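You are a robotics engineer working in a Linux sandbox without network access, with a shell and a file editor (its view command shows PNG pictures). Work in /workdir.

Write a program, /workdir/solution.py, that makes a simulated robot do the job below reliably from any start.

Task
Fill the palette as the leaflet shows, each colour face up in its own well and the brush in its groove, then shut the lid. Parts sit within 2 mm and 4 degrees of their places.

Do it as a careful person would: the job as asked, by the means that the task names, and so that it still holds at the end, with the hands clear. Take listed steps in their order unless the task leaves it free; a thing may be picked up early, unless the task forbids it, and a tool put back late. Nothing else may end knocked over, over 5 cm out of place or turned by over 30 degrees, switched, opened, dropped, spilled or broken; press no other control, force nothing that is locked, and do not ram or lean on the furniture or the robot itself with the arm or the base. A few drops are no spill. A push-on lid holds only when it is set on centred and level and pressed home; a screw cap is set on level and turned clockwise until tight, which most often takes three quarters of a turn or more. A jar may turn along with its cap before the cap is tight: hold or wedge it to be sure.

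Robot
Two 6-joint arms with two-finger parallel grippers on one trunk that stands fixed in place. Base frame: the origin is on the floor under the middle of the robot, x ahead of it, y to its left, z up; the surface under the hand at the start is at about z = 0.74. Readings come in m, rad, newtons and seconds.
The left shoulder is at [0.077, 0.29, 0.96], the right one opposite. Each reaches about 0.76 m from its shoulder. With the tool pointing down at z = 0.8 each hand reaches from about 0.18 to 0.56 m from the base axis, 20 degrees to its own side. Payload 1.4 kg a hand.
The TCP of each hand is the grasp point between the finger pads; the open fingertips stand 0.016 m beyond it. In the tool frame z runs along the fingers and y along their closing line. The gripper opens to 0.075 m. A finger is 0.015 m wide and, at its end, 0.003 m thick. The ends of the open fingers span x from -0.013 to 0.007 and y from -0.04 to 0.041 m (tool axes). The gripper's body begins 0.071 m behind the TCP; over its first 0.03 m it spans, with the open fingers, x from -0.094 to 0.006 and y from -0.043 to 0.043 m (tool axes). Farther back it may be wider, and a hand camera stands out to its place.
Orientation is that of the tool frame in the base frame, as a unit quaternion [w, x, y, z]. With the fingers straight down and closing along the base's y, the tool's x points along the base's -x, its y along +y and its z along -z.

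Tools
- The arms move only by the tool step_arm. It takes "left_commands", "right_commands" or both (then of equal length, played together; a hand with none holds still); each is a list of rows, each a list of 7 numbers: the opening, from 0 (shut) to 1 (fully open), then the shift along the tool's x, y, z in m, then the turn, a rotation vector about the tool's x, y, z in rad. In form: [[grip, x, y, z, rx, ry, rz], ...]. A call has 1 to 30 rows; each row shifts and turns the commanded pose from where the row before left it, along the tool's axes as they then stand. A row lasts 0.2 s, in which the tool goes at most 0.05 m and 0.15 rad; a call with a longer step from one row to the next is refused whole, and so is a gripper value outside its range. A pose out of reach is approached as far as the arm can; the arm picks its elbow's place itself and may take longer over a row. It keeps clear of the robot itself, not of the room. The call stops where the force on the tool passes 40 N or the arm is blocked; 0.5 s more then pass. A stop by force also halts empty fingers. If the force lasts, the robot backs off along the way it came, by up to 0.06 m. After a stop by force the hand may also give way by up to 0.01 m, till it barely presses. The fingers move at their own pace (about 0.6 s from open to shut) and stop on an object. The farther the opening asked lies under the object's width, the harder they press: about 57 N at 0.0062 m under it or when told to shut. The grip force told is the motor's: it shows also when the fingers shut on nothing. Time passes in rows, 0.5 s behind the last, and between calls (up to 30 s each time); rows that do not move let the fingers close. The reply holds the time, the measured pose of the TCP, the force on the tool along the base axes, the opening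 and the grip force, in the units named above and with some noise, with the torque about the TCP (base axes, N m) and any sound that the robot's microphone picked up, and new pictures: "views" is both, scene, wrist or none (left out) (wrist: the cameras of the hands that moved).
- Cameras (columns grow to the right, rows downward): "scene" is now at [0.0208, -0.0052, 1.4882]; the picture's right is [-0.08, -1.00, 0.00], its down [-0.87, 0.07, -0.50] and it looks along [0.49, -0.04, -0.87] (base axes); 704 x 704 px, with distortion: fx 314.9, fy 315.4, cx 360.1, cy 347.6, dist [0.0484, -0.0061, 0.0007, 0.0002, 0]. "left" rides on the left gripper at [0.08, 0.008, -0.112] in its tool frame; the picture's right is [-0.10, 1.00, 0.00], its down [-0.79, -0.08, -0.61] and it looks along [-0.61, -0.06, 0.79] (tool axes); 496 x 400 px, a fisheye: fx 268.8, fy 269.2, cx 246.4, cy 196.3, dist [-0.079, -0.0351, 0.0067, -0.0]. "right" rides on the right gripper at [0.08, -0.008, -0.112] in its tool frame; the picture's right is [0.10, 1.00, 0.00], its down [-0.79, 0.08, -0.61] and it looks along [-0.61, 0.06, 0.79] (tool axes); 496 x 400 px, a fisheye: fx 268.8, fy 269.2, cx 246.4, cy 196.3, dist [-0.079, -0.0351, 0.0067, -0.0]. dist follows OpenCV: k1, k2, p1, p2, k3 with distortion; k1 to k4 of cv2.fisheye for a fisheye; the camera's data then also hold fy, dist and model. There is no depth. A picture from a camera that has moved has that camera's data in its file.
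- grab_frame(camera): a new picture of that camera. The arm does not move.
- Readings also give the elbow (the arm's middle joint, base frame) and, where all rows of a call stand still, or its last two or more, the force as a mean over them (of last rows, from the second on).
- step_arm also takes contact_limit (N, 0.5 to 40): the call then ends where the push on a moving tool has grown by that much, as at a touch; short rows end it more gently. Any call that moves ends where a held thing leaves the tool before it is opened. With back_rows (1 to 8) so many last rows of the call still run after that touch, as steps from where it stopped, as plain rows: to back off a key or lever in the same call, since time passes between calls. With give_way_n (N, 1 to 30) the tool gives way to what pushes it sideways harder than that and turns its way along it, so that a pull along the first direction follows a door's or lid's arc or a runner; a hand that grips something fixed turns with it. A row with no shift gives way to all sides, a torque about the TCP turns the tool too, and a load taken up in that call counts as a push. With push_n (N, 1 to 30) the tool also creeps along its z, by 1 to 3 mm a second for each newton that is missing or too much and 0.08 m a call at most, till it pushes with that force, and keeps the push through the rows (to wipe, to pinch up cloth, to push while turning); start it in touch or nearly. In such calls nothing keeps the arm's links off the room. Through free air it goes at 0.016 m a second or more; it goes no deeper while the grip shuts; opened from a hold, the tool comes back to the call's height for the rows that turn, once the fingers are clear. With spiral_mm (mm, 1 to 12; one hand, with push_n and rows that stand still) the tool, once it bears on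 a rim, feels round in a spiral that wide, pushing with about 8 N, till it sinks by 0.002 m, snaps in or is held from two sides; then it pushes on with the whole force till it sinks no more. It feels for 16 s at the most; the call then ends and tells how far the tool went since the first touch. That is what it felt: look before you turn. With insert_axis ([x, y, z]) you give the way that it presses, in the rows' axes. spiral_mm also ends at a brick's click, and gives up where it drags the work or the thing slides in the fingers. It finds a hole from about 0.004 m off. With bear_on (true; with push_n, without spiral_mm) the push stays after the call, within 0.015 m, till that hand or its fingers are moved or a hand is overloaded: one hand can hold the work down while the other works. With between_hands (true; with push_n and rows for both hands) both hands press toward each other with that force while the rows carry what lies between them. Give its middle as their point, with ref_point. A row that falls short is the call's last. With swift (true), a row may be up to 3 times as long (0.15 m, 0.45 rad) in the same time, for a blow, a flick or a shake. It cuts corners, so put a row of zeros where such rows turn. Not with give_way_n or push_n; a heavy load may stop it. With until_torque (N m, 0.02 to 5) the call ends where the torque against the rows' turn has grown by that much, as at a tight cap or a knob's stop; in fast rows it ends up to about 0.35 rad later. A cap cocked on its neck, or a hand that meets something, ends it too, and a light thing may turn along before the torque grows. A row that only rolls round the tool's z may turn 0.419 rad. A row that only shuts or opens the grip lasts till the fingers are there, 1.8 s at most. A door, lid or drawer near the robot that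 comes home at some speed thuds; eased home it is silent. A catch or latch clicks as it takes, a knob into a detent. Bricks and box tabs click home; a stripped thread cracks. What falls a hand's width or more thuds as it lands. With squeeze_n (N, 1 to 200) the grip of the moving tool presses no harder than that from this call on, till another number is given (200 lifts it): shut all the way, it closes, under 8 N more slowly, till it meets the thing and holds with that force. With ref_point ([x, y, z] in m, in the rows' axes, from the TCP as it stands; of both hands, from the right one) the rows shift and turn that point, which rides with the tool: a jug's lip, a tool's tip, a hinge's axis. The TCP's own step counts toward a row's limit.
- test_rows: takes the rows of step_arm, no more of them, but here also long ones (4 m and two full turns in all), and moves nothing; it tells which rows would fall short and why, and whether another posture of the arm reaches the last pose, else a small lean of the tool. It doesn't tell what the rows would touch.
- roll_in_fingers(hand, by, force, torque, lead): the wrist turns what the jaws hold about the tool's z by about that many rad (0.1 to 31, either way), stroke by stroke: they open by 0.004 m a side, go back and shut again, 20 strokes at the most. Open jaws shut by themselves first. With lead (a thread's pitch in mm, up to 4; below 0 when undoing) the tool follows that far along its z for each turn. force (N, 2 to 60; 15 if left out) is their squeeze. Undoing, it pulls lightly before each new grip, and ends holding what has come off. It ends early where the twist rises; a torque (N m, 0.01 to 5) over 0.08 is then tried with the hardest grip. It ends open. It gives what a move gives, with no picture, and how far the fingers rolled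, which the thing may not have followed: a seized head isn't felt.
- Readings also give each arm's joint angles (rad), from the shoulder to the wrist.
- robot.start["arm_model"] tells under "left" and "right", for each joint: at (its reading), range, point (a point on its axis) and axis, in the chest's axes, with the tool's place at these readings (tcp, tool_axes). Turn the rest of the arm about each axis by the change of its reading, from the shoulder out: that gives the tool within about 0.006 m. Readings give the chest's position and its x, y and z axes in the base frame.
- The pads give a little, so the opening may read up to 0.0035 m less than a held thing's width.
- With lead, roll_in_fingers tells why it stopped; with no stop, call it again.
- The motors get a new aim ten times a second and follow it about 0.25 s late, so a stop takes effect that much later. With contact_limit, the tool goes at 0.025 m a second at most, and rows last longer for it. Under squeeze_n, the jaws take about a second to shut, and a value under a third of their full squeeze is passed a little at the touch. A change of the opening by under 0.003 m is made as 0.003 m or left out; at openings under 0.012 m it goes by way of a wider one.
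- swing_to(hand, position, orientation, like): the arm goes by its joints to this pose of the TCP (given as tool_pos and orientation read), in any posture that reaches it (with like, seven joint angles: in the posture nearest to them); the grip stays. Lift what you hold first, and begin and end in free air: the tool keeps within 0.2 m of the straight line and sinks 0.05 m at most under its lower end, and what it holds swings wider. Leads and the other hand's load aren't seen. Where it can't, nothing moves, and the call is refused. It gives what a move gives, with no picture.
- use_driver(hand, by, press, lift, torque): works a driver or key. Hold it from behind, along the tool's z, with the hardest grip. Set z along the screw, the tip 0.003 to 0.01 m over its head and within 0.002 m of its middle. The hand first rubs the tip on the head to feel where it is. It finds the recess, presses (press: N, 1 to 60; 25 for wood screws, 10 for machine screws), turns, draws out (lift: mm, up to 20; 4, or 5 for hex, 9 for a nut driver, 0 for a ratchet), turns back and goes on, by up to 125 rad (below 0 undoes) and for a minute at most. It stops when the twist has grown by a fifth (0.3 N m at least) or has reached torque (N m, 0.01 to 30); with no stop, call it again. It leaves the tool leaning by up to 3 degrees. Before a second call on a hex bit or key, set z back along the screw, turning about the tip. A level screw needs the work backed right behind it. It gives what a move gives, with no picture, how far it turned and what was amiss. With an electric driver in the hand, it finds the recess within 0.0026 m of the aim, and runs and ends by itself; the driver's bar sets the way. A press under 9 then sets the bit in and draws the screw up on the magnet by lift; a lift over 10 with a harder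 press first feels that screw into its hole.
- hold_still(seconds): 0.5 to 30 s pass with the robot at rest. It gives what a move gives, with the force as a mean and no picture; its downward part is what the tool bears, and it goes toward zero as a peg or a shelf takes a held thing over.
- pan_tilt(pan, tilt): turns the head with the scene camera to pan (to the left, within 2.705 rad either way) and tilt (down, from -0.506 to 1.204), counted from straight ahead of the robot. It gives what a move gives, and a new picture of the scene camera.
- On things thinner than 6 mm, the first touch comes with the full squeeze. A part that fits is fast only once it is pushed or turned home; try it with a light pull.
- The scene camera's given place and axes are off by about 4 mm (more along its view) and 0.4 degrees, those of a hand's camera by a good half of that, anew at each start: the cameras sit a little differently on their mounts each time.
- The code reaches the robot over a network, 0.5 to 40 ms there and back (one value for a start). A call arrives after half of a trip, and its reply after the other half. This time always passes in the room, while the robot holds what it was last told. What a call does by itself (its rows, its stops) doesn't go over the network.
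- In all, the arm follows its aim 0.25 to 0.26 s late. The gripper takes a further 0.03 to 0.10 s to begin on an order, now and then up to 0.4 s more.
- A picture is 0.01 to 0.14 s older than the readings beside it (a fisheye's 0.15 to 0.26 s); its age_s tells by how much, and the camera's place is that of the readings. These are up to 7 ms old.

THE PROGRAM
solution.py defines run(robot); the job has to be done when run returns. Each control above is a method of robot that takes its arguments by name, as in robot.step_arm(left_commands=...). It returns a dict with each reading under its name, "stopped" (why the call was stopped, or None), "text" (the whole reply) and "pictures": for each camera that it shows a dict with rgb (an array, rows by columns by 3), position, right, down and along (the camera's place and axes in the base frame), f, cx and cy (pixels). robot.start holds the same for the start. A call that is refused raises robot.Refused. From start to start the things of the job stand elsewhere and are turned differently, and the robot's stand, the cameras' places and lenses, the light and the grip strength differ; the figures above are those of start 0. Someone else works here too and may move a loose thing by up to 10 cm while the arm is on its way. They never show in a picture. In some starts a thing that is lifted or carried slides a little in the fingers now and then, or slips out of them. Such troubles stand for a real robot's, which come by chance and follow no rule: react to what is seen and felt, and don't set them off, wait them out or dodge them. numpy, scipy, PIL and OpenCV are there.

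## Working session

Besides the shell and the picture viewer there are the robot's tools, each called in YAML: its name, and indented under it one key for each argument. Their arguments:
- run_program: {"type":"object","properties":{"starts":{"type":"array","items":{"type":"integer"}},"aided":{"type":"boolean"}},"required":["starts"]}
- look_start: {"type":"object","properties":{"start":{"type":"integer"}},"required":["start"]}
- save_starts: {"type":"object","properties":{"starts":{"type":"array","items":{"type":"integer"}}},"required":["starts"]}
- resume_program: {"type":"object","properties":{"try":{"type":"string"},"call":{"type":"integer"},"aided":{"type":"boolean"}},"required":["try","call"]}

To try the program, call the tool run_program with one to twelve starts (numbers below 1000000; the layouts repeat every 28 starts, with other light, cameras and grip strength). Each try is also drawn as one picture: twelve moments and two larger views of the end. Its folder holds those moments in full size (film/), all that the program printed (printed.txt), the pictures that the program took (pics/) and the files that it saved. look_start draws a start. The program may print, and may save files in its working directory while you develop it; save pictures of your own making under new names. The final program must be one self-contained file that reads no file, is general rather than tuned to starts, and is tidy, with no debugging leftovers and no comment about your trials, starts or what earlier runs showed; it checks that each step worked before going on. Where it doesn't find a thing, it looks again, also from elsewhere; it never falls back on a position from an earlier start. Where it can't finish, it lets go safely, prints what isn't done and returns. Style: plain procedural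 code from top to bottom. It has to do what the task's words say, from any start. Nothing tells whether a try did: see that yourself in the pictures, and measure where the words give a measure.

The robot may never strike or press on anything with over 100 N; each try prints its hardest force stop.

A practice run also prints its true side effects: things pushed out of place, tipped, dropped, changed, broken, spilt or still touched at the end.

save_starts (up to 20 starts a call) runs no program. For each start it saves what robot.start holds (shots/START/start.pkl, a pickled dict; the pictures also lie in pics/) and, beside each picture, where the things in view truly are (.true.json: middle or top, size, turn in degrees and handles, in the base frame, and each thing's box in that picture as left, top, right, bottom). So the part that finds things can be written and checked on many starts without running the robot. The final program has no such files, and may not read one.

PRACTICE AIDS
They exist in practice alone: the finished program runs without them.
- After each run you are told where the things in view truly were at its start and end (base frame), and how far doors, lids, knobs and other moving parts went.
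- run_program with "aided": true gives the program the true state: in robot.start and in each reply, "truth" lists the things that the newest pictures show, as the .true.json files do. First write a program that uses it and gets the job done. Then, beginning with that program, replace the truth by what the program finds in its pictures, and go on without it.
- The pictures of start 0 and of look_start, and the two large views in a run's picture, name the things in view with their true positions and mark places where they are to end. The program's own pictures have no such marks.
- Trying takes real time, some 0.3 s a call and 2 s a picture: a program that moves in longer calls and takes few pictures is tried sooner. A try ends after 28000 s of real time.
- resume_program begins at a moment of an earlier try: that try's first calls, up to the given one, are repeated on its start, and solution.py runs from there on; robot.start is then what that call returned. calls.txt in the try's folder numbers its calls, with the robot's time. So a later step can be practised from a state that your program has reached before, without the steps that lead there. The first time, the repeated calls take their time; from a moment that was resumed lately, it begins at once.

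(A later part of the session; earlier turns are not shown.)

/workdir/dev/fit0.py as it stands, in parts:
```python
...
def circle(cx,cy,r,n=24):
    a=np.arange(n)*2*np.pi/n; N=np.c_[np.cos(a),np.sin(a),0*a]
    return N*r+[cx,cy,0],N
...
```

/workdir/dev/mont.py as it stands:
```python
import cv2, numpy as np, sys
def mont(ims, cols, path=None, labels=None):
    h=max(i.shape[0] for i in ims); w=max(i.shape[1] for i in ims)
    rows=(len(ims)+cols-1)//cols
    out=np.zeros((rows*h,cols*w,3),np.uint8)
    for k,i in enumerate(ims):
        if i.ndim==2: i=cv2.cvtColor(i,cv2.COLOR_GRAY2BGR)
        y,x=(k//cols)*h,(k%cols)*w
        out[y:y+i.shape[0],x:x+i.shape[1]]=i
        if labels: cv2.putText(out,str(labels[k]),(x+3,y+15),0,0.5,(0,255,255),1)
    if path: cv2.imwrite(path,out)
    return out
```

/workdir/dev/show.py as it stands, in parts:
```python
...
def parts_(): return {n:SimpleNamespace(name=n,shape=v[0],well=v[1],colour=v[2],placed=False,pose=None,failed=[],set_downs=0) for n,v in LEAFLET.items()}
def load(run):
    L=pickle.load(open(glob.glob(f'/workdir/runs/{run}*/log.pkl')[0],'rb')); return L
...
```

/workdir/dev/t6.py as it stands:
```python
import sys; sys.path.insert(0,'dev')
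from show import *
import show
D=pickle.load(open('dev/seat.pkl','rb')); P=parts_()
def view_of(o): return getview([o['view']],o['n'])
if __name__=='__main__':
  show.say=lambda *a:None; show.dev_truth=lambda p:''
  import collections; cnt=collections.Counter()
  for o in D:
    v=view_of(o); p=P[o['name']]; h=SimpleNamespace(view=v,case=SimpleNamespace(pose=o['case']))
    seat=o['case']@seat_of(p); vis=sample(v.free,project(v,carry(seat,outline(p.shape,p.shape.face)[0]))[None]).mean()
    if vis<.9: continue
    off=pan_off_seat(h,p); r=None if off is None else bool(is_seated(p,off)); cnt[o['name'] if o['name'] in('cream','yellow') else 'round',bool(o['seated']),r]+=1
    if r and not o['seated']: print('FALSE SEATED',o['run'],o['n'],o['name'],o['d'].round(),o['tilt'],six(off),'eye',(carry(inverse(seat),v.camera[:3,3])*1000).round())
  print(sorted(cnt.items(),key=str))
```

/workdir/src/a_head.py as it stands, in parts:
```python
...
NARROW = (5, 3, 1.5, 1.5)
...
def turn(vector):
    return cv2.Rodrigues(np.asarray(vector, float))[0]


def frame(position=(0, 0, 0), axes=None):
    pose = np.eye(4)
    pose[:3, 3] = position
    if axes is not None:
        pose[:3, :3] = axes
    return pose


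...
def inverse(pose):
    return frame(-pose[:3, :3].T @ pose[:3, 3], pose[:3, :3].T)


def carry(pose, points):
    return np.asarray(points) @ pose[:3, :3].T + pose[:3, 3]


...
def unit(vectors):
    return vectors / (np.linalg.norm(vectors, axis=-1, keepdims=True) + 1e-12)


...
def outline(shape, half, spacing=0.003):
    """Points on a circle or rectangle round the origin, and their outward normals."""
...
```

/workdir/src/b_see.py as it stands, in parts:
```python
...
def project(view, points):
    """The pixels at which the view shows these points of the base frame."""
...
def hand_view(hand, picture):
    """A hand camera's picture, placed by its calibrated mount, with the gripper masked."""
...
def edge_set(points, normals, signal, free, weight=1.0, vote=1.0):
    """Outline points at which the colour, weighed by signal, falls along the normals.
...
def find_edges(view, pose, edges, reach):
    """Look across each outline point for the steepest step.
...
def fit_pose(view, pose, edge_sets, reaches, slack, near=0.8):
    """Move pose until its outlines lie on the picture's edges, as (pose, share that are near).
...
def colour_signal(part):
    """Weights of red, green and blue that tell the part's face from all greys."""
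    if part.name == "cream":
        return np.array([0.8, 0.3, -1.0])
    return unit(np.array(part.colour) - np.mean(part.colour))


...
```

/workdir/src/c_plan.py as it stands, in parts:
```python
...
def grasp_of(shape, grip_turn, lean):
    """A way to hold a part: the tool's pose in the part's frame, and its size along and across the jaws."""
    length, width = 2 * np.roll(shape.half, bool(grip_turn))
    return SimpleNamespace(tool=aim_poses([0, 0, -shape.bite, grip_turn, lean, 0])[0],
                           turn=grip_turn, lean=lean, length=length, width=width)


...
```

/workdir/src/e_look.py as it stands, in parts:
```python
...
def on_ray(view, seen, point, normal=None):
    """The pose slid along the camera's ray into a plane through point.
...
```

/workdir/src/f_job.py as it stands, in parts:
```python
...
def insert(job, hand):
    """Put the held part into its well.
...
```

```bash
cd /workdir && cat src/f_job.py
```

```text
# ---------------------------------------------------------------- taking and placing

def lies_on_case(case, pose):
    return (abs(carry(inverse(case.pose), pose[:3, 3])[:2]) < CASE_HALF).all()


def grasp_pose(hand, part, grasp, seen, on_case):
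    """The tool's pose for taking the part, square to what it lies on."""
    normal = hand.case.pose[:3, 2] if on_case else seen[:3, 2] if tilt_of(seen) < 0.13 else UP
    if part.shape is BRUSH:
        normal = unit(UP - seen[:3, 0] * seen[2, 0])
    sideways = unit(np.cross(normal, seen[:3, 0]))
    position = seen[:3, 3]
    if on_case:
        too_low = part.shape.bite + 0.0005 - carry(inverse(hand.case.pose), position)[2]
        position = position + normal * (too_low if part.shape is BRUSH else max(too_low, 0))
    return frame(position, np.c_[np.cross(sideways, normal), sideways, normal]) @ grasp.tool


def take(job, hand, part, grasp):
    """Pick the part up; tells whether the hand now holds it."""
    shape = part.shape
    on_case = lies_on_case(job.case, part.pose)
    opening = grasp.width + (0.008 if on_case else 0.012)
    pose = best_taking(job, hand, part, grasp)[1]
    part.failed.append(pose @ grasp.tool)
    above = stand_off(hand, job.case, pose @ grasp.tool, opening, 0.045)
    if not travel(job, hand, job.case, above, grip=opening, look=True):
        return False
    if on_case and not see_case(job, hand, search=True):
        return False
    if on_case and shape is not BRUSH and check_seat(job, hand, part):
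        return False
    seen = see_part(job, hand, part, pose)
    if seen is None:
        return False
    say("skew", six(inverse(pose) @ seen), "aim", aim_of(hand, above).round(2))  #DEV
    case = hand.case if on_case else SimpleNamespace(
        pose=shifted(job.case.pose, seen[:3, 3] - pose[:3, 3]), lid=job.case.lid)
    if not np.isfinite(awkwardness(hand, case, grasp_pose(hand, part, grasp, seen, on_case)[None], opening)[0]):
        say("pick infeasible")  #DEV
        return False
    seen = come_round(job, hand, part, grasp, seen, on_case)
    if seen is not None:
        move(job, hand, grip=0, rest=7, squeeze_n=SQUEEZE, look=True)
        hand.held, hand.grasp = part, SimpleNamespace(**{**vars(grasp), "tool": inverse(seen) @ hand.reading})
        if abs(hand.opening - grasp.width) > 0.004 or not see_held(hand):
            say("BAD GRIP", hand.opening)  #DEV
            hand.held = None
            move(job, hand, grip=opening, rest=3)
        else:  #DEV
            say("shut", hand.opening, six(grasp.tool @ inverse(hand.grasp.tool)), "range %.1f" % hand.dev_range)  #DEV
    back_off(job, hand, case)
    return still_held(hand)


def come_round(job, hand, part, grasp, seen, on_case):
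    """Bring the open fingers round the part; gives its pose, or None if that fails."""
    def look_again(point=None, normal=None):
        move(job, hand, look=True)
        now = track_part(hand, part, seen)
        if now is None or part.shape is BRUSH:
            return now
        if on_case:
            return pose_on_case(hand, part, now) if see_case(job, hand) else None
        return now if point is None else on_ray(hand.view, now, point, normal)

    if settle(job, hand, shifted(grasp_pose(hand, part, grasp, seen, on_case), 0.011 * UP), (0.002, 0.002), in_air=True):
        return None
    seen = look_again()
    if seen is not None and part.shape is not BRUSH and not on_case:
        # A light touch on the ground beside the pan tells its height better than the camera does.
        beside = grasp_pose(hand, part, grasp, seen, on_case)[:3, 3] - hand.reading[:3, 3]
        if not touch_down(job, hand, beside * [0.7, 0.7, 1] - 0.005 * UP, 0.02):
            say("NO TOUCH")  #DEV
            return None
        normal = seen[:3, 2] if tilt_of(seen) < 0.13 else UP
        face = lowest_tip(hand, normal) + normal * (part.shape.height + 0.0004)
        if (face - seen[:3, 3]) @ normal > 0.007:
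            say("STOPPED HIGH", (face - seen[:3, 3]) @ normal)  #DEV
            return None
        dev_before = seen  #DEV
        seen = look_again(face, normal)
        say("touch", None if seen is None else six(inverse(dev_before) @ seen), "F", hand.force[2], "cmd", ((hand.command - hand.reading)[:3, 3] * 1000).round(1))  #DEV
        relax(job, hand, 1.0)
    for _ in range(3):
        if seen is None or settle(job, hand, grasp_pose(hand, part, grasp, seen, on_case), (0.0012, 0.0009)):
            return None
        seen = look_again(seen[:3, 3])
        if seen is not None:
            miss = carry(inverse(seen), carry(hand.reading, TIP) - carry(grasp_pose(hand, part, grasp, seen, on_case), TIP) + seen[:3, 3])
            say("round", (miss * 1000).round(1), SETTLE[-2:])  #DEV
            if np.hypot(*miss[:2]) < 0.002 and abs(miss[2]) < 0.0013:
                return seen
    return None


def still_held(hand):
    if hand.held and hand.opening < hand.grasp.width - 0.004:
        say("SLIPPED OUT", hand.held.name, hand.reading[:3, 3].round(3))  #DEV
        hand.held = None
    return hand.held is not None


def let_go(job, hand, case):
    relax(job, hand)
    move(job, hand, grip=hand.grasp.width + 0.005, rest=3)
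    hand.held = None
    back_off(job, hand, case, look=True)


def set_down(job, hand):
    """Leave the held part on bare table, to be taken afresh."""
    part = hand.held
    for _ in range(2):
        pose = plan_set_down(job, hand)
        say("set down at", aim_of(hand, pose).round(2))  #DEV
        if travel(job, hand, job.case, shifted(pose, CARRY_HEIGHT * UP)) or not still_held(hand):
            break
        back_off(job, hand, job.case)
    if still_held(hand):
        touch_down(job, hand, (0.012 - CARRY_HEIGHT) * UP, 0.06)
        part.pose, part.failed = hand.reading @ inverse(hand.grasp.tool), []
        part.set_downs += 1
        let_go(job, hand, job.case)


def approach_well(job, hand):
    """Carry the part to a look at the case from near its well; gives its angle there, or None."""
    part, angle = hand.held, None
    for _ in range(4):
        cost, best = best_entry(hand, hand.case, part, hand.grasp, angle)
        if not np.isfinite(cost):
            say("entry infeasible")  #DEV
            return None
        if angle is not None and abs(wrap(best - angle)) < 0.2:
            return best
        angle = best
        pose = hand.case.pose @ laid_on_rim(part, angle) @ hand.grasp.tool
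        above = stand_off(hand, hand.case, pose, hand.opening, CARRY_HEIGHT - 0.004)
        arrived = travel(job, hand, hand.case, above, look=True)
        if not still_held(hand) or (arrived and not see_held(hand)):
            return None
        if not (arrived and case_is_near(job, hand)):
            angle = None
            if not survey(job):
                return None
        else:  #DEV
            say("case skew", six(inverse(job.case.pose) @ hand.case.pose), "%.2f" % hand.dev_share, "aim", aim_of(hand, above).round(2), "cost %.1f" % cost)  #DEV
    return None


def ways_home(hand, angle):
    """Along which ways, in the case's frame, a finger and then the shut tips are to push the held part home.

    A way that is not needed is zero.
    """
    part = hand.held
    forward, left, _ = turn(UP * (angle + hand.grasp.turn)).T
    sideways = left * np.copysign(part.shape is not BRUSH, left[1])
    if part.shape is ROUND:
        return sideways, np.zeros(3)
    return sideways, min(forward, -forward, key=lambda way: plan_push(hand, hand.case, part, way, ASIDE)[0] - way[1])


def dev_off(hand, angle):  #DEV
    tip = carry(inverse(hand.case.pose), lowest_tip(hand, hand.case.pose[:3, 2]))[2]  #DEV
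    return six(inverse(hand.case.pose @ laid_on_rim(hand.held, 0)) @ hand.reading @ inverse(hand.grasp.tool) @ flat_frame(0, 0, 0, -angle)) + " tip %.1f range %.1f share %.2f room %.0f" % (tip * 1000, hand.dev_range, hand.dev_share, 1000 * lid_room(hand.case, hand.reading[None], hull_points(hand.opening))[0])  #DEV
def lay_on_rim(job, hand, angle, offset):
    """Lower the held part onto its well's rim, so far off its middle; tells whether that worked."""
    def goal(gap):
        return hand.case.pose @ laid_on_rim(hand.held, angle, offset + gap * UP) @ hand.grasp.tool

    for gap, slack in [(0.01, (0.002, 0.002))] + [(0.004, (0.001, 0.0015))] * 3:
        if settle(job, hand, goal(gap), slack, in_air=True):
            return False
        move(job, hand, look=True)
        if not (see_held(hand) and see_case(job, hand)):
            return False
        if gap < 0.005 and np.linalg.norm(carry(goal(gap), TIP)[:2] - carry(hand.reading, TIP)[:2]) < 0.0015:
            break
    return not settle(job, hand, goal(0.001), (0.001, 0.001), tries=6)


def lower_fingers(job, hand, pose, opening):
    """Bring the fingers down to this pose in the case's frame, looking on the way; tells whether they got there."""
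    above = stand_off(hand, hand.case, hand.case.pose @ pose, opening, CARRY_HEIGHT)
    if not (travel(job, hand, hand.case, above, grip=opening, look=True) and case_is_near(job, hand)):
        return False
    for rise in (0.014, 0.008):
        before = hand.case.pose
        if settle(job, hand, shifted(before @ pose, rise * UP), (0.002, 0.002), in_air=True):
            return False
        move(job, hand, look=True)
        if not (see_case(job, hand) and close_to(hand.case.pose, before, 0.008, 0.05)):
            return False
    return not settle(job, hand, hand.case.pose @ pose, (0.002, 0.001), tries=6)


def push_home(job, hand, part, way, short):
    """Push a part that lies so short of its well along way with the shut fingertips."""
    cost, pose = plan_push(hand, hand.case, part, way, short)
    say("push", part.name, way.round(1), "%.1f cost %.1f" % (short * 1000, cost), aim_of(hand, hand.case.pose @ pose).round(2), "askew %.0f" % np.degrees(wrap(yaw_of(pose @ frame(axes=POINTING_DOWN)) - np.arctan2(way[1], way[0]))))  #DEV
    if not np.isfinite(cost):
        return
    if lower_fingers(job, hand, shifted(pose, -(short + 0.004) * way), 0):
        sweep(job, hand, shifted(pose, 0.005 * way), way)
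        move(job, hand, look=True)  #DEV
        say("pushed", " ".join(hand.dev_seq), dev_truth(part))  #DEV
    back_off(job, hand, hand.case)


def work_in(job, hand, part, way):
    """Push the part, which the hand has just left at its well, till it is seen to be seated."""
    lookout, opening, short = inverse(hand.case.pose) @ hand.command, hand.grip, ASIDE
    part.placed = True
    for _ in range(4):
        if way.any():
            push_home(job, hand, part, way, short)
            if part.shape is not BRUSH:
                travel(job, hand, hand.case, hand.case.pose @ lookout, grip=opening, look=True)
        off = off_seat(job, hand, part)
        if off is None or np.linalg.norm(off[:2, 3]) > 0.015:
            break
        if is_seated(part, off):
            return
        way, short = way_to_seat(part, off)
    part.placed = False


def insert(job, hand):
    """Put the held part into its well.

    The arm cannot hit a well that is so tight. So the part is laid on the rim, a little aside,
    and pushed across: it tips into the well, whose wall then guides it home.
    """
    part = hand.held
    for _ in range(3):
        angle = approach_well(job, hand)
        if angle is None:
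            return
        sideways, lengthways = ways_home(hand, angle)
        if lay_on_rim(job, hand, angle, -ASIDE * (sideways + lengthways)):
            say("laid", sideways.round(1), lengthways.round(1), dev_off(hand, angle), SETTLE[-3:])  #DEV
            move(job, hand, grip=hand.grasp.width + 0.005, rest=3)
            hand.held, part.pose = None, job.case.pose @ seat_of(part)
            move(job, hand, look=True)  #DEV
            say("released", dev_truth(part))  #DEV
            if sideways.any():
                end = laid_on_rim(part, angle, 0.005 * sideways - ASIDE * lengthways) @ hand.grasp.tool
                sweep(job, hand, end, sideways)
                move(job, hand, look=True)  #DEV
                say("swept", " ".join(hand.dev_seq), dev_truth(part))  #DEV
            back_off(job, hand, hand.case, look=True)
            work_in(job, hand, part, lengthways)
            return
        back_off(job, hand, hand.case)
        if not still_held(hand):
            return


def pull_case_nearer(job):
    """Pinch a wall of the case and draw it a little toward the robot."""
    cost, pinch, hand = min(((*plan_case_pull(job, hand), hand) for hand in job.hands), key=lambda plan: plan[0])
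    say("PULL", hand.name, cost, six(pinch))  #DEV
    if not np.isfinite(cost):
        return
    if lower_fingers(job, hand, pinch, WALL_OPENING):
        move(job, hand, grip=0, rest=7, squeeze_n=SQUEEZE)
        start = hand.reading
        say("pinched", hand.opening)  #DEV
        for _ in range(30 if hand.opening > 0.003 else 0):
            job.pulled = True
            gone = hand.reading[:3, 3] - start[:3, 3]
            say("  ", (gone * 1000).round(1), (strain_of(hand) * 1000).round(), hand.opening, hand.force)  #DEV
            if gone @ unit(CASE_PULL) > np.linalg.norm(CASE_PULL) or hand.opening < 0.003:
                break
            step = 0.004 * unit(CASE_PULL) - np.clip(0.5 * (gone[2] - 0.001), -0.002, 0.002) * UP
            if move(job, hand, [shifted(hand.command, step)]):
                break
        relax(job, hand, 0.8)
        move(job, hand, grip=WALL_OPENING, rest=3)
        job.case = hand.case = SimpleNamespace(
            pose=shifted(job.case.pose, (hand.reading - start)[:3, 3] * [1, 1, 0]), lid=job.case.lid)
    back_off(job, hand, hand.case)


def bring_within_reach(job):
    """Pull the case nearer if a step is hard to reach and that helps; a second time only if it must be."""
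    for _ in range(3):
        if job.in_reach is job.case:
            return
        cost = hardest_step(job, np.zeros(3))
        say("hardest %.1f" % cost)  #DEV
        if cost > HOPELESS_COST or (cost > HARD_COST and not job.pulled and hardest_step(job, CASE_PULL) < 0.8 * cost):
            pull_case_nearer(job)
            survey(job)
        else:
            job.in_reach = job.case


def transfer(job, part):
    """One go at bringing the part into its well, or at least to a better place for that."""
    bring_within_reach(job)
    found = survey(job, part)
    if found and part.shape is BRUSH and lies_on_case(job.case, part.pose):
        found = not check_seat(job, None, part) and survey(job, part)
    plan = plan_transfer(job, part) if found else None
    if plan is None:
        say("no plan")  #DEV
        return
    hand, grasp, stop_over = plan
    say("==", part.name, hand.name, "turn %.1f" % grasp.turn, "lean %.0f" % np.degrees(np.arccos(-grasp.tool[2, 2])), "stop" * int(stop_over), job.dev_costs)  #DEV
    if take(job, hand, part, grasp) and not stop_over:
        insert(job, hand)
    if still_held(hand):
        set_down(job, hand)


# ---------------------------------------------------------------- the lid

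def shut_lid(job):
    """Lead the lid down from behind and press it till its catch clicks."""
    if not survey(job):
        return False
    case = job.case
    cost, aims, hand = best_lid_push(job, case)
    behind = shifted(aim_poses(aims[0])[0], 0.025 * case.pose[:3, 1])
    say("lid", hand.name, "%.1f" % cost, aims[0].round(2))  #DEV
    if not (np.isfinite(cost) and travel(job, hand, case, stand_off(hand, case, behind, 0, 0.05), grip=0)):
        return False
    job.scene = head_view(job.robot.grab_frame(camera="scene")["pictures"]["scene"])
    dev_scene(job.scene)  #DEV
    now = find_case_from_head(job)
    if now is not None and not close_to(now, case.pose, 0.015, 0.1):
        return False
    hand.heard = ""
    move(job, hand, [behind], pace=0.008)
    move(job, hand, aim_poses(aims[:-2]), pace=0.008)
    down = SimpleNamespace(pose=case.pose, lid=0.0)
    presses = np.array([[*carry(case.pose, [x, -0.045, 0.025]), aims[-1, 3], lean, 0]
                        for x in np.arange(-0.06, 0.061, 0.02) for lean in np.radians(np.arange(0, 41, 5))])
    costs = awkwardness(hand, down, aim_poses(presses), 0)
    costs += 20 * abs(carry(inverse(case.pose), presses[:, :3])[:, 0])
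    move(job, hand, aim_poses(presses[costs.argmin()]), pace=0.01)
    for _ in range(30):
        if move(job, hand, [shifted(hand.command, -0.004 * UP)], rest=2) or "click" in hand.heard:
            break
    say("pressed", hand.force, hand.heard)  #DEV
    back_off(job, hand, down)
    if "click" in hand.heard:
        job.case = down
    return job.case is down


# ---------------------------------------------------------------- the job

def unmark_strays(job):
    """Take a part as not placed after all if the head camera shows it elsewhere and not in its well."""
    for part in job.parts:
        seat = job.case.pose @ seat_of(part)
        if spot_part(job.scene, part, seat[:3, 3], (0.004, 0.004), [yaw_of(seat)])[0] < 0.2:
            say("NOT IN WELL?", part.name)  #DEV
            part.pose = None
            part.placed = find_part_from_head(job, part) is None


def fill(job):
    """Bring the parts into their wells in the leaflet's order; tells whether all are in."""
    for part in job.parts:
        for _ in range(MOST_TRIES):
            if not part.placed:
                transfer(job, part)
                dev_save()  #DEV
        if not part.placed:
            return False
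    return True


def run(robot):
    parts = [SimpleNamespace(name=name, shape=shape, well=well, colour=colour, pose=None, placed=False,
                             failed=[], set_downs=0)
             for name, (shape, well, colour) in LEAFLET.items()]
    hands = [new_hand(robot.start, "left", 1), new_hand(robot.start, "right", -1)]
    job = SimpleNamespace(robot=robot, hands=hands, parts=parts, scene=None,
                          case=None, case_score=0, in_reach=None, pulled=False)
    if not survey(job):
        print("Nothing is done: the palette was not found.")
        return
    for hand in hands:
        calibrate(job, hand)
    filled = fill(job)
    if filled and survey(job):
        unmark_strays(job)
        filled = fill(job)
    shut = filled and any(shut_lid(job) for _ in range(3))
    for hand in hands:
        park(job, hand)
    survey(job)  #DEV
    dev_save()  #DEV
    if not shut:
        print("Not done:", ", ".join([part.name for part in parts if not part.placed] + ["shutting the lid"]))
```

```bash
cd /workdir && cat dev/show.py | head -80; grep -n "cream" runs/025_start163/dev.txt | head -5; sed -n '/== cream/,$p' runs/025_start163/dev.txt | cut -c1-230 | head -70
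```

```text
import pickle,json,time,sys,glob
sys.path.insert(0,'/workdir/dev')
from mont import mont
exec('\n'.join(open(f).read() for f in sorted(glob.glob('/workdir/src/*.py'))))
np.set_printoptions(suppress=True,linewidth=200)
def parts_(): return {n:SimpleNamespace(name=n,shape=v[0],well=v[1],colour=v[2],placed=False,pose=None,failed=[],set_downs=0) for n,v in LEAFLET.items()}
def load(run):
    L=pickle.load(open(glob.glob(f'/workdir/runs/{run}*/log.pkl')[0],'rb')); return L
def getview(L,n):
    e=[e for e in L if e['kind']=='view' and e['n']==n][0]; p=dict(e['picture']); p['rgb']=cv2.imdecode(p['rgb'],1)
    if e['hand']=='scene': return head_view(p)
    return hand_view(SimpleNamespace(mount=e['mount'],reading=e['reading'] if 'reading' in e else given_camera(p)@inverse(e['given_mount']),opening=e['op'],white=e['white']),p)
def draw(L,n,zoom=2,crop=None,over=True):
    v=getview(L,n); im=cv2.resize(v.picture['rgb'][...,::-1],None,fx=zoom,fy=zoom,interpolation=cv2.INTER_CUBIC); P=parts_()
    def dots(pts,c):
        for u in project(v,pts):
            if np.abs(u).max()<3000: cv2.circle(im,tuple(np.round(((u+.5)*zoom-.5)*8).astype(int)),6,c,-1,shift=3)
    if over:
      for e in L:
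        if e.get('n')==n and e['kind']=='case':
            for p in P.values(): dots(carry(e['pose'],outline(p.shape,p.shape.well)[0]+[*p.well,0]),(0,255,0))
            dots(carry(e['pose'],outline(OBLONG,CASE_HALF,.005)[0]),(0,255,0))
        if e.get('n')==n and e['kind']=='part':
            s=P[e['name']].shape; dots(carry(e['pose'],outline(s,s.face)[0]),(255,255,0))
    if crop:
        c=project(v,carry(v.tool,[TIP]))[0]; x,y=int((c[0]-crop[0])*zoom),int((c[1]-crop[1])*zoom); im=im[max(y,0):y+2*crop[1]*zoom,max(x,0):x+2*crop[0]*zoom]
    return im
if __name__=='__main__':
    L=load(sys.argv[1]); ns=eval(sys.argv[2]); z=int(sys.argv[3]) if len(sys.argv)>3 else 1; crop=eval(sys.argv[4]) if len(sys.argv)>4 else None
    ims=[draw(L,n,z,crop,len(sys.argv)<6) for n in ns]
    mont(ims,min(len(ims),max(1,2000//ims[0].shape[1])),'/workdir/view/a.png',list(ns))
148:#142 head cream 0.88 [ 0.444 -0.408]
149:#142 == cream right turn 1.6 lean 30  [4.5 0.  2.7]
150:#143 spot cream 0.93
156:#149 FIT cream 0 [0.56 0.64 0.57]
158:#150 FIT cream 0 [0.53 0.63 0.51]
#142 == cream right turn 1.6 lean 30  [4.5 0.  2.7]
#143 spot cream 0.93
#143 skew [-14.95 -11.61 -1.43 | 0.7 -3.0 2.1] aim [ 0.44 -0.41  0.79 -0.    0.52 -0.  ]
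#145 touch [-1.27 1.77 -0.88 | -0.5 -0.3 0.6] F 5.7 cmd [-1.8  0.7 -6.1]
#146 round [ 0.1  0.3 -1.9] [5, 3]
#147 round [-0.2 -0.8 -1.1] [3, 3]
#148 shut 0.0473 [0.41 3.56 2.14 | 0.4 0.5 -0.2] range -4.3
#149 FIT cream 0 [0.56 0.64 0.57]
#149 case skew [-8.77 0.27 -4.25 | -0.2 -2.6 2.7] 0.99 aim [ 0.53 -0.08  0.78  0.6   0.51 -0.05] cost 2.3
#150 FIT cream 0 [0.53 0.63 0.51]
#151 FIT cream 0 [0.63 0.64 0.64]
#151 case skew [-9.18 0.30 -4.45 | -0.3 -2.7 2.5] 0.98 aim [ 0.53 -0.08  0.78  0.6   0.51 -0.06] cost 2.3
#152 FIT cream 1 [0.37 0.73 0.49]
#153 FIT cream 2 [0.43 0.61 0.6 ]
#154 FIT cream 1 [0.52 0.68 0.43]
#155 FIT cream 1 [0.45 0.68 0.56]
#155 laid [-1.  0.  0.] [0. 1. 0.] [3.65 -4.16 1.06 | -0.3 0.2 -0.0] tip 0.5 range 14.4 share 0.93 room 21 [1, 10, 3]
#156 released TRUTH [13. -6.  4.] tilt 0
#157 swept (-8.7 0.2 -3.2|-1 0 -1) (-8.6 0.3 -3.0|-0 -0 1) (-8.1 0.1 -2.8|-0 -0 3) (-7.0 0.2 -2.6|-1 -0 5) (-7.3 0.9 -2.6|0 -1 6) (-7.1 1.4 -2.9|1 -2 7) (-7.5 0.1 -0.9|2 -2 5) (-5.1 -0.4 -0.4|1 -2 5) (-3.8 -0.6 -0.3|2 -1 5) (-1.9 
#158 push cream [0. 1. 0.] 4.0 cost 0.6 [ 0.52 -0.09  0.75  2.13 -0.04  0.01] askew 90
#159 spot case 0.65
#159 case share 0.65
#160 seated? cream 0.98 [7.09 -4.41 5.38 | -1.0 -0.1 -2.7] pinned [6.92 1.84] TRUTH [ 7. -6.  4.] tilt 0
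#160 push cream [-1. -0. -0.] 7.1 cost 2.6 [ 0.55 -0.1   0.76  0.59  0.52 -0.06] askew -90
#164 pushed (-16.5 0.2 0.7|0 -1 1) (-15.4 -1.0 1.1|1 0 0) (-14.1 0.0 -0.1|2 0 0) (-12.3 -0.2 -0.9|2 0 1) (-10.5 0.2 -0.8|2 0 2) (-8.0 -0.3 -1.1|2 0 3) (-6.4 0.7 -1.6|2 -0 4) (-4.5 0.1 -1.7|2 -0 5) (-2.6 -0.2 -1.1|2 -0 6) (-1.4 -0.
#165 seated? cream 0.94 [-0.25 -0.99 1.92 | -12.0 -0.5 -1.9] pinned [-0.4   1.33] TRUTH [-1. -5.  1.] tilt 11
#165 push cream [0. 1. 0.] 4.0 cost 0.6 [ 0.52 -0.09  0.76  2.13 -0.05  0.  ] askew 90
#166 spot case 0.64
#167 case share 0.59
#167 spot case 0.52
#167 case share 0.58
#168 case share 0.66
#168 spot case 0.61
#168 seated? cream 0.88 [-0.41 -1.49 1.74 | -10.3 -0.0 -2.2] pinned [-0.55  0.43] TRUTH [-1. -5.  1.] tilt 11
#168 push cream [0. 1. 0.] 4.0 cost 0.6 [ 0.52 -0.09  0.76  2.13 -0.05  0.  ] askew 90
#169 spot case 0.64
#170 case share 0.59
#170 spot case 0.50
#170 case share 0.60
#171 case share 0.61
#171 spot case 0.60
#171 seated? cream 0.86 [-0.28 -0.61 1.48 | -11.8 -0.2 -1.5] pinned [-0.39  1.07] TRUTH [-1. -5.  1.] tilt 11
#172 head case 0.72
#172 head case 0.71
#172 head cream 0.53 [ 0.545 -0.091]
#172 == cream right turn 1.6 lean 30  [8.5 5.8 2.7]
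#173 spot case 0.56
#173 seated? cream 1.00 [-0.27 -0.97 1.97 | -11.9 -0.0 -1.4] pinned [-0.34  1.44] TRUTH [-1. -5.  1.] tilt 11
#173 spot cream 0.65
#173 skew [-16.65 -11.94 3.82 | 2.1 0.1 11.9] aim [ 0.54 -0.09  0.79  0.39  0.52 -0.  ]
#175 round [ 0.1 -0.2  1.5] [5, 3]
#176 round [ 0.2  1.6 -0.7] [3, 1]
#177 shut 0.0469 [0.51 -1.69 0.99 | 2.1 1.2 2.3] range 6.0
#178 case skew [-6.47 0.07 -3.71 | -0.4 -2.6 2.3] 0.99 aim [ 0.54 -0.08  0.79  0.56  0.48 -0.08] cost 3.9
#180 FIT cream 0 [0.66 0.79 0.69]
#181 FIT cream 0 [0.54 0.69 0.58]
#182 FIT cream 0 [0.65 0.7  0.73]
#182 case skew [-9.08 0.29 -2.54 | -0.3 -2.6 2.7] 0.99 aim [ 0.52 -0.07  0.78  0.54  0.48 -0.08] cost 4.1
#183 FIT cream 0 [0.64 0.47 0.68]
#184 FIT cream 2 [0.5  0.49 0.74]
#184 laid [-1.  0.  0.] [0. 1. 0.] [3.68 -0.78 3.17 | 2.3 -0.1 0.2] tip 3.3 range -15.0 share 0.97 room 18 [5, 2, 6]
#185 released TRUTH [-0.  7.  2.] tilt 14
#186 swept (-9.1 1.2 -4.7|1 8 -5) (-7.2 1.3 -3.6|0 7 -3) (-6.8 3.5 -4.2|0 4 1) (-7.7 2.5 -0.6|2 3 -0) (-7.4 0.3 1.0|3 3 -1) (-4.2 0.0 0.9|2 3 -2) (-1.7 -0.2 0.8|2 3 -3) (-0.3 -0.0 0.1|2 3 -2) (2.4 -0.1 0.1|2 4 -3) TRUTH [-0.  7.  
#187 push cream [0. 1. 0.] 4.0 cost 0.7 [ 0.52 -0.09  0.76  2.13 -0.05  0.  ] askew 90
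#188 spot case 0.56
#189 case share 0.62
#189 spot case 0.45
#189 case share 0.63
#190 case share 0.63
#190 spot case 0.54
```

```bash
cd /workdir && python dev/show.py 025_start163 "[148,149,152,155,159,166,167,168]" 1
```

```text
(no output)
```

View /workdir/view/a.png

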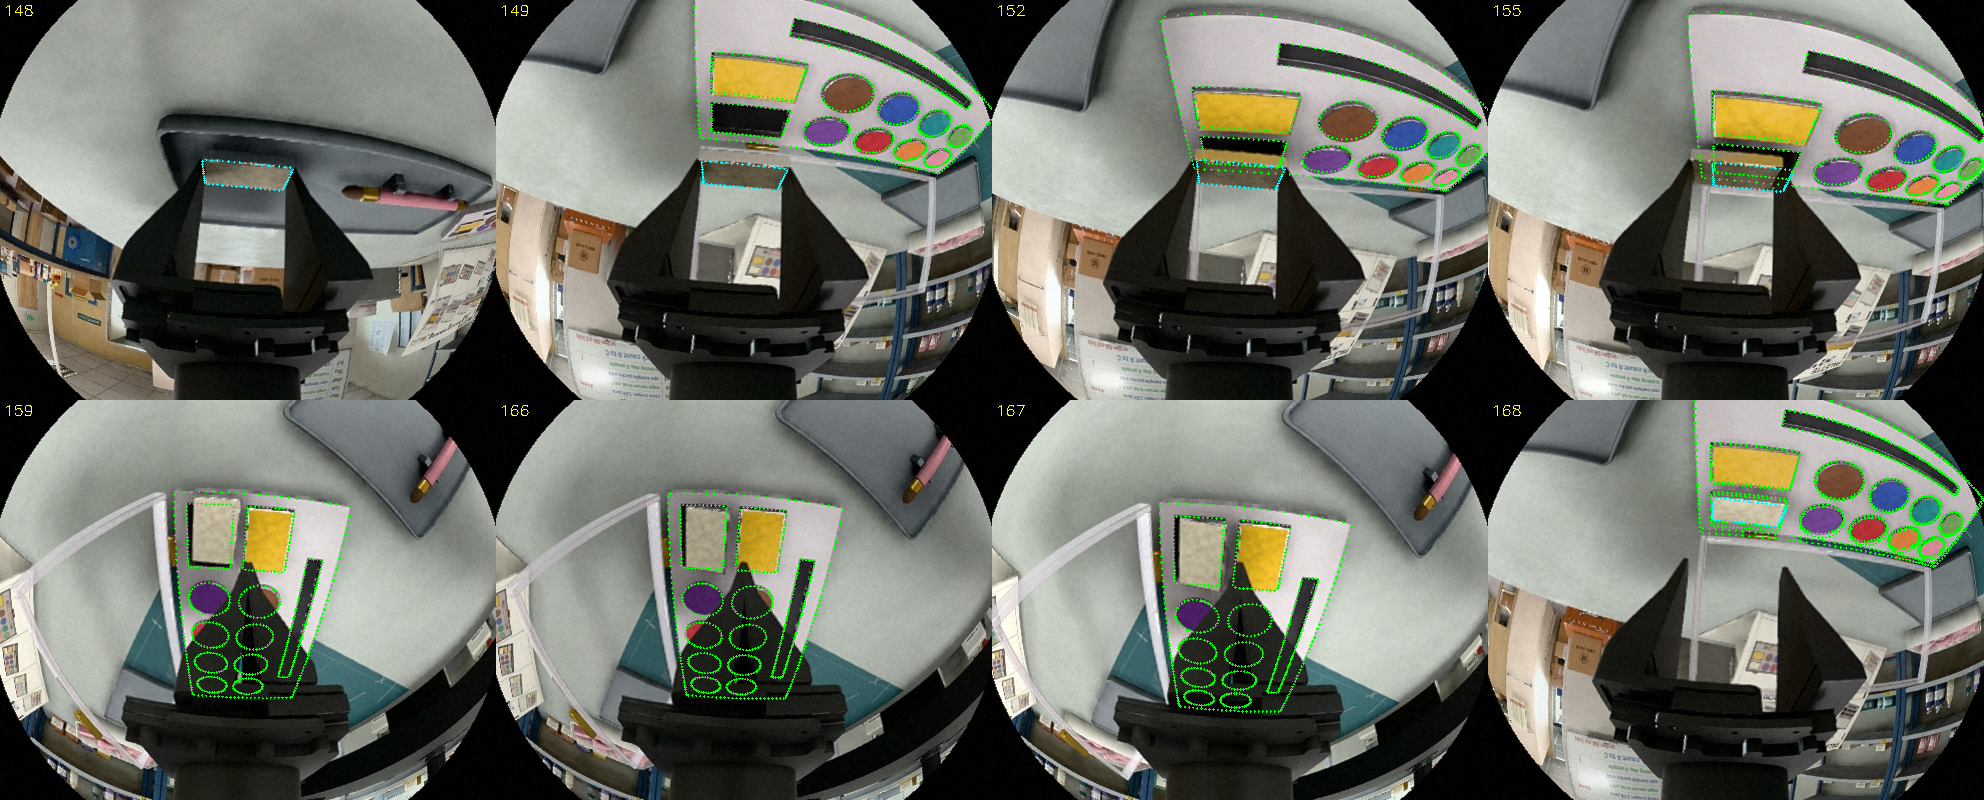

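```bash
cd /workdir && cat dev/t8.py; cat dev/t7.py | head -50; ls runs | grep -E "^02[2-5]" | tr '\n' ' '; grep -h "head case" runs/02[345]_*/dev.txt | awk '{print $4}' | sort | uniq -c | tr '\n' ' '
```

```text
import sys; sys.path.insert(0,'dev')
from show import *
import show
p=parts_()['cream']; S=[]
for f in sorted(glob.glob('runs/02[0-9]*/log.pkl')):
    L=pickle.load(open(f,'rb')); seen=set()
    for e in L:
        if e['kind']=='part' and e['name']=='cream' and e['n'] not in seen:
            seen.add(e['n']); v=getview(L,e['n']); S.append((f.split('/')[1],e['n'],v,e['pose'],e['share'],abs(v.opening-.047)<.002 or abs(v.opening-.029)<.002))
print(len(S)); held=np.array([s[-1] for s in S]); base=None
for sig in ([.8,.3,-.7],[.8,.3,-.85],[.8,.3,-1.0],[.9,.4,-1.25]):
    show.colour_signal=lambda part:np.array(sig); R=[]
    for r,n,v,pose,sh,h in S:
        sway=.006 if h else .05
        fits=[fit_part(v,p,pose,NARROW,sway),fit_part(v,p,pose,NARROW,sway,by_colour=False),fit_part(v,p,pose,WIDE)]
        q,s=fits[np.argmax([s-d for (_,s),d in zip(fits,(0,.15,.1))])]
        R.append((s,fits[0][1],(np.linalg.norm(q[:3,3]-v.camera[:3,3])-np.linalg.norm(pose[:3,3]-v.camera[:3,3]))*1000))
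    R=np.array(R)
    for nm,m in (('held',held),('free',~held)): print(sig,nm,m.sum(),'share',np.percentile(R[m,0],[2,5,15,50]).round(2),'first',np.percentile(R[m,1],[2,5,15,50]).round(2),'range',np.percentile(R[m,2],[5,50,95]).round(1))
import sys; sys.path.insert(0,'dev')
from t6 import *
import show
p=P['cream']; S=[]
for o in D:
    if o['name']!='cream': continue
    v=view_of(o); seat=o['case']@seat_of(p); vis=sample(v.free,project(v,carry(seat,outline(p.shape,p.shape.face)[0]))[None]).mean()
    eye=carry(inverse(seat),v.camera[:3,3])
    if vis>=.9 and np.linalg.norm(eye)<.21: S.append((o,v,seat,eye))
def table(sig,sway,verbose=False):
    old=show.colour_signal; show.colour_signal=lambda part:np.array(sig); R=[]
    for o,v,seat,eye in S:
        seen,share=max((fit_part(v,p,seat,r,sway) for r in (NARROW[1:],NARROW,WIDE)),key=lambda f:f[1])
        off=inverse(seat)@on_ray(v,seen,seat[:3,3],seat[:3,2]); free=inverse(seat)@seen
        R.append((o['seated'],np.degrees(tilt_of(off)),np.hypot(*off[:2,3])*1000,share,free[2,3]*1000))
        if verbose and not o['seated']: print(o['run'],o['n'],o['d'].round(),o['tilt'],np.round(R[-1][1:],2),(eye*1000).round())
    show.colour_signal=old; return np.array(R,float)
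if __name__=='__main__':
  for sig in ([.8,.3,-.7],[.8,.5,-.6],[.6,.6,-.3],[.8,.3,-1.0]):
    R=table(sig,.2,sig==[.8,.3,-.7]); y=R[:,0]>0
    print(sig,y.sum(),(~y).sum(),'pos tilt',np.percentile(R[y,1],[50,80,90,97]).round(1),'off',np.percentile(R[y,2],[50,80,90,97]).round(1),'share',np.percentile(R[y,3],[3,10,50]).round(2))
    for t,c in ((4,2.5),(6,2.5),(6,2),(7,2)): ok=(R[:,1]<t)&(R[:,2]<c)&(R[:,3]>.7)&(R[:,4]<4); print('   ',t,c,'missed',(y&~ok).sum(),'false',(~y&ok).sum(),end='')
    print()
022_start40 022_start53 023_start11 023_start13 023_start16 023_start22 024_start114 024_start115 024_start116 024_start120 024_start121 024_start122 024_start124 024_start127 024_start129 024_start133 024_start136 024_start138 025_start140 025_start141 025_start144 025_start145 025_start146 025_start147 025_start154 025_start158 025_start159 025_start163 025_start165 025_start167       9 0.58      35 0.59      39 0.60       1 0.61      25 0.62       1 0.63       1 0.64       3 0.65       3 0.66       2 0.69       1 0.70       6 0.71       3 0.72       1 0.73 
```

```bash
cd /workdir && cat > dev/mk_held.py <<'E'
import sys; sys.path.insert(0,'dev')
from show import *
import os
P=parts_(); OUT=[]
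for f in sorted(glob.glob('runs/02[0-9]*/log.pkl')):
    L=pickle.load(open(f,'rb')); V={e['n']:e for e in L if e['kind']=='view'}
    notes=[]; seen=set()
    for e in L:
        if e['kind']=='part' and e['n'] not in seen: seen.add(e['n']); notes.append(e)
    txt=open(os.path.dirname(f)+'/dev.txt').read().splitlines()
    shuts=[int(l.split()[0][1:]) for l in txt if ' shut ' in l]
    for n in shuts:
        i=[k for k,e in enumerate(notes) if e['n']==n][0]; name=notes[i]['name']; op=V[n]['op']; seq=[]
        for e in notes[i:]:
            if e['name']!=name or abs(V[e['n']]['op']-op)>.002: break
            seq.append(e)
        last=seq[-1]['n']; after=[l for l in txt if int(l.split()[0][1:]) in (last,last+1) and (' laid ' in l or 'released' in l)]
        OUT.append(dict(run=f.split('/')[1],name=name,op=op,pre=notes[i-1]['pose'],pre_tool=V[notes[i-1]['n']]['reading'],seq=[(V[e['n']],e['pose'],e['share']) for e in seq],after=after))
pickle.dump(OUT,open('dev/held.pkl','wb')); print(len(OUT))
E
python dev/mk_held.py; cat > dev/t9.py <<'E'
import sys; sys.path.insert(0,'dev')
from show import *
H=pickle.load(open('dev/held.pkl','rb')); P=parts_()
def view_of(e):
    p=dict(e['picture']); p['rgb']=cv2.imdecode(p['rgb'],1)
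    return hand_view(SimpleNamespace(mount=e['mount'],reading=e['reading'],opening=e['op'],white=e['white']),p)
if __name__=='__main__':
  for grp in (['purple','red','orange','pink','brown','blue','teal','green'],['yellow'],['cream'],['brush']):
    Y=[];D=[];T=[]
    for h in H:
        if h['name'] not in grp: continue
        rel=[inverse(e['reading'])@q for e,q,s in h['seq']]
        Y+= [r[1,3]*1000 for r in rel]
        eye=h['seq'][0][0]['mount'][:3,3]
        pin=[eye+unit(r[:3,3]-eye)*np.linalg.norm(rel[0][:3,3]-eye) for r in rel]
        D+= [(b-a)*1000 for a,b in zip(pin,pin[1:])]
        T+= [np.degrees(Rotation.from_matrix(b[:3,:3]@a[:3,:3].T).as_rotvec()) for a,b in zip(rel,rel[1:])]
    D=np.array(D);T=np.array(T); q=[0,1,5,50,95,99,100]
    print(grp[0],len(Y),'y',np.percentile(Y,q).round(2)); 
    for k in range(3): print('   d',k,np.percentile(D[:,k],q).round(2),' rot',np.percentile(T[:,k],q).round(1))
E
python dev/t9.py
```

```text
544
purple 1539 y [-0.8  -0.6  -0.44 -0.02  0.59  0.81  1.34]
   d 0 [-0.44 -0.29 -0.15 -0.    0.22  0.36  2.23]  rot [-2.7 -1.9 -1.2  0.   1.1  1.9  2.9]
   d 1 [-0.75 -0.48 -0.23  0.    0.25  0.43  0.66]  rot [-7.8 -2.3 -1.2  0.1  1.5  2.2  7.2]
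   d 2 [-0.28 -0.18 -0.1  -0.    0.13  0.23  1.42]  rot [-0.9 -0.6 -0.3 -0.   0.3  0.6  1.2]
yellow 249 y [-0.87 -0.59 -0.32  0.04  0.36  0.49  0.82]
   d 0 [-0.45 -0.29 -0.21 -0.01  0.29  0.44  0.48]  rot [-1.8 -1.5 -0.9  0.   1.2  1.9  2.3]
   d 1 [-0.56 -0.38 -0.19 -0.    0.22  0.66  0.69]  rot [-2.3 -1.8 -0.8  0.   0.8  1.7  2. ]
   d 2 [-0.27 -0.18 -0.13 -0.01  0.17  0.27  0.28]  rot [-1.1 -1.  -0.5 -0.   0.8  1.1  1.4]
cream 308 y [-7.3  -5.98 -2.16  0.02  2.73  4.85 10.73]
   d 0 [-2.35 -1.77 -0.87 -0.01  0.64  1.73  2.53]  rot [-4.6 -2.7 -1.4  0.   1.3  2.2  5. ]
   d 1 [-5.43 -4.71 -2.71  0.02  2.49  4.5   7.4 ]  rot [-7.  -4.6 -0.2  0.   1.2  2.9  4.1]
   d 2 [-1.6  -1.07 -0.5  -0.02  0.4   0.96  1.35]  rot [-5.4 -3.8 -2.1 -0.   2.   3.2  5.9]
brush 162 y [-0.92 -0.51 -0.4  -0.07  0.2   0.33  0.35]
   d 0 [-0.62 -0.42 -0.24  0.01  0.37  0.69  0.7 ]  rot [-0.2 -0.1 -0.1  0.   0.1  0.1  0.2]
   d 1 [-0.49 -0.45 -0.24 -0.01  0.24  0.38  0.41]  rot [-3.8 -3.1 -1.6 -0.   1.8  3.7  4. ]
   d 2 [-0.37 -0.25 -0.13  0.    0.22  0.41  0.43]  rot [-0.5 -0.4 -0.3 -0.   0.3  0.4  0.4]
```

```bash
cd /workdir && cat > dev/t10.py <<'E'
import sys; sys.path.insert(0,'dev')
from t9 import *
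import show
def in_jaws(rel,shape,gt):
    z=rel[:3,2]; lean=np.arctan2(z[0],-z[2])
    nom=inverse(grasp_of(shape,gt,0).tool)[:3,:3]
    return frame(rel[:3,3]*[1,0,1],turn([0,-lean,0])@nom)
def logv(v,c): return SimpleNamespace(**{**vars(v),'rgb':np.log(v.rgb+c)})
def fit(v,p,pose,reaches,gt,sig,sl,sway):
    k=int(bool(gt)); slack=np.r_[np.roll([sl,3e-4],k),sl,np.roll([.005,sway],k),.005]
    es=[edge_set(*outline(p.shape,p.shape.face,.0015),sig,v.free)]
    return fit_pose(v,pose,lambda now:es,reaches,slack)
def seqs(name):
    S=[]
    for h in H:
        if h['name']!=name: continue
        gt=np.pi/2 if h['op']>.04 else 0
        S.append((h,gt,[view_of(e) for e,_,_ in h['seq']]))
    return S
def track(S,p,f):
    R=[]
    for h,gt,vs in S:
        rel=in_jaws(inverse(h['pre_tool'])@h['pre'],p.shape,gt); eye=h['seq'][0][0]['mount'][:3,3]
        rel0=inverse(h['seq'][0][0]['reading'])@h['seq'][0][1]
        rel[:3,3]=eye+unit(rel[:3,3]-eye)*np.linalg.norm(np.array([.005,0,.0122])-eye)
        r=[]
        for v in vs:
            before=v.tool@rel; q,s=f(v,before,gt); rng=np.linalg.norm(q[:3,3]-v.camera[:3,3])-np.linalg.norm(before[:3,3]-v.camera[:3,3])
            new=inverse(v.tool)@on_ray(v,q,before[:3,3]); rel=in_jaws(new,p.shape,gt)
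            r.append((s,rel[0,3]*1000,np.degrees(np.arctan2(rel[0,2],-rel[2,2])),rng*1000))
        R.append(np.array(r))
    return R
def rep(nm,R):
    s=np.concatenate([r[:,0] for r in R]); d=np.concatenate([r[:,1]-np.median(r[:,1]) for r in R]); rg=np.concatenate([r[:,3] for r in R])
    print('%-40s share'%nm,np.percentile(s,[0,2,10,50]).round(2),'dev',np.percentile(abs(d),[50,90,98,100]).round(2),'range',np.percentile(rg,[2,10,50,90,98]).round(1),'x',np.percentile([np.median(r[:,1]) for r in R],[0,10,50,90,100]).round(1))
if __name__=='__main__':
    p=P['yellow']; S=seqs('yellow'); rep('yellow',track(S,p,lambda v,b,gt:fit(v,p,b,NARROW,gt,colour_signal(p),.003,.05)))
    p=P['cream']; S=seqs('cream'); print(len(S),[int(bool(gt)) for _,gt,_ in S])
    for sig in ([.8,.3,-.7],[.8,.3,-1.],None): rep(str(sig),track(S,p,lambda v,b,gt:fit(v,p,b,NARROW,gt,sig,.003,.006)))
    for sig in ([1,.3,-1.3],[1,.3,-1.2],[1,.3,-1.1],[1,.3,-.9],[1,-.3,-.7],[.5,.8,-1.3]): rep('log'+str(sig),track(S,p,lambda v,b,gt:fit(logv(v,.05),p,b,NARROW,gt,sig,.003,.006)))
E
time python dev/t10.py
```

```text
yellow                                   share [0.81 0.84 0.93 1.  ] dev [0.02 0.18 0.31 0.36] range [-0.8  0.   2.1  4.5  5.6] x [1.8 3.  4.1 5.5 7.1]
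76 [0, 0, 0, 1, 1, 0, 0, 0, 0, 0, 0, 1, 1, 1, 1, 1, 1, 1, 1, 1, 1, 1, 0, 1, 1, 0, 1, 1, 1, 1, 1, 1, 1, 1, 1, 1, 1, 1, 1, 1, 1, 1, 1, 1, 1, 0, 1, 1, 1, 1, 1, 1, 1, 1, 1, 1, 1, 1, 1, 1, 1, 1, 1, 1, 1, 1, 1, 1, 1, 1, 1, 1, 1, 1, 1, 1]
[0.8, 0.3, -0.7]                         share [0.17 0.21 0.33 0.5 ] dev [0.13 0.78 2.19 4.4 ] range [-4.9 -3.  -0.2  2.4  4. ] x [-0.1  2.6  3.8  5.6  8.2]
[0.8, 0.3, -1.0]                         share [0.24 0.32 0.42 0.68] dev [0.06 0.3  0.57 2.27] range [-2.8 -1.6  0.4  3.9  5.2] x [0.9 2.6 3.7 5.3 6.6]
None                                     share [0.29 0.4  0.48 0.72] dev [0.07 0.42 0.9  1.82] range [-6.6 -4.2 -0.2  2.6  5.7] x [1.  2.3 3.9 5.2 6.4]
log[1, 0.3, -1.3]                        share [0.23 0.26 0.4  0.65] dev [0.09 0.45 0.69 1.36] range [-6.9 -4.   0.5  5.1  7.9] x [1.  2.6 3.9 5.3 6.4]
log[1, 0.3, -1.2]                        share [0.24 0.29 0.38 0.63] dev [0.08 0.45 0.67 2.4 ] range [-6.5 -4.   0.1  5.   8.1] x [1.2 2.6 3.9 5.4 6.2]
log[1, 0.3, -1.1]                        share [0.25 0.31 0.39 0.59] dev [0.1  0.48 0.73 2.36] range [-6.6 -4.2  0.1  4.1  6. ] x [1.3 2.8 3.9 5.4 6.5]
log[1, 0.3, -0.9]                        share [0.14 0.3  0.37 0.57] dev [0.12 0.58 1.17 2.31] range [-7.4 -4.7 -0.1  3.3  4.4] x [1.7 2.7 4.1 5.6 6.5]
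log[1, -0.3, -0.7]                       share [0.25 0.28 0.39 0.65] dev [0.07 0.42 0.74 2.48] range [-7.3 -4.   0.4  5.   7.9] x [1.2 2.5 3.9 5.4 6.5]
log[0.5, 0.8, -1.3]                      share [0.2  0.27 0.41 0.63] dev [0.1  0.4  0.74 1.65] range [-6.4 -3.9  0.4  4.7  7.5] x [1.  2.5 3.9 5.2 6.4]
real	0m45.414s
user	0m42.885s
sys	0m2.141s
```

```bash
cd /workdir && cat > dev/t11.py <<'E'
import sys; sys.path.insert(0,'dev')
from t10 import *
p=P['cream']; S=seqs('cream'); ims=[]; names=[]; last=None
for h,gt,vs in S:
    if h['run']==last or len(vs)<3: continue
    last=h['run']; log=[]
    def f(v,b,gt):
        q,s=fit(v,p,b,NARROW,gt,[.8,.3,-1.],.003,.006); log.append((v,q,s)); return q,s
    track([(h,gt,vs)],p,f)
    v,q,s=log[-1]; z=3
    im=cv2.resize(np.clip(v.rgb[...,::-1]**.7*230,0,255).astype(np.uint8),None,fx=z,fy=z,interpolation=cv2.INTER_CUBIC)
    es=edge_set(*outline(p.shape,p.shape.face,.0015),[.8,.3,-1.],v.free); pts,found,across,st=find_edges(v,q,es,1.5)
    at=project(v,carry(q,pts)); miss=((found-at)*across).sum(1)
    for u,m,t in zip(at,miss,st): cv2.circle(im,tuple(np.round(((u+.5)*z-.5)*8).astype(int)),8,(0,255,0) if abs(m)<.8 and t>0 else (0,0,255),-1,shift=3)
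    c=project(v,q[None,:3,3])[0]; x,y=int((c[0]-55)*z),int((c[1]-40)*z); ims.append(im[y:y+80*z,x:x+110*z]); names.append('%s %.2f'%(h['run'][9:],s))
mont(ims[:36],6,'/workdir/view/a.png',names[:36])
E
python dev/t11.py
```

```text
(no output)
```

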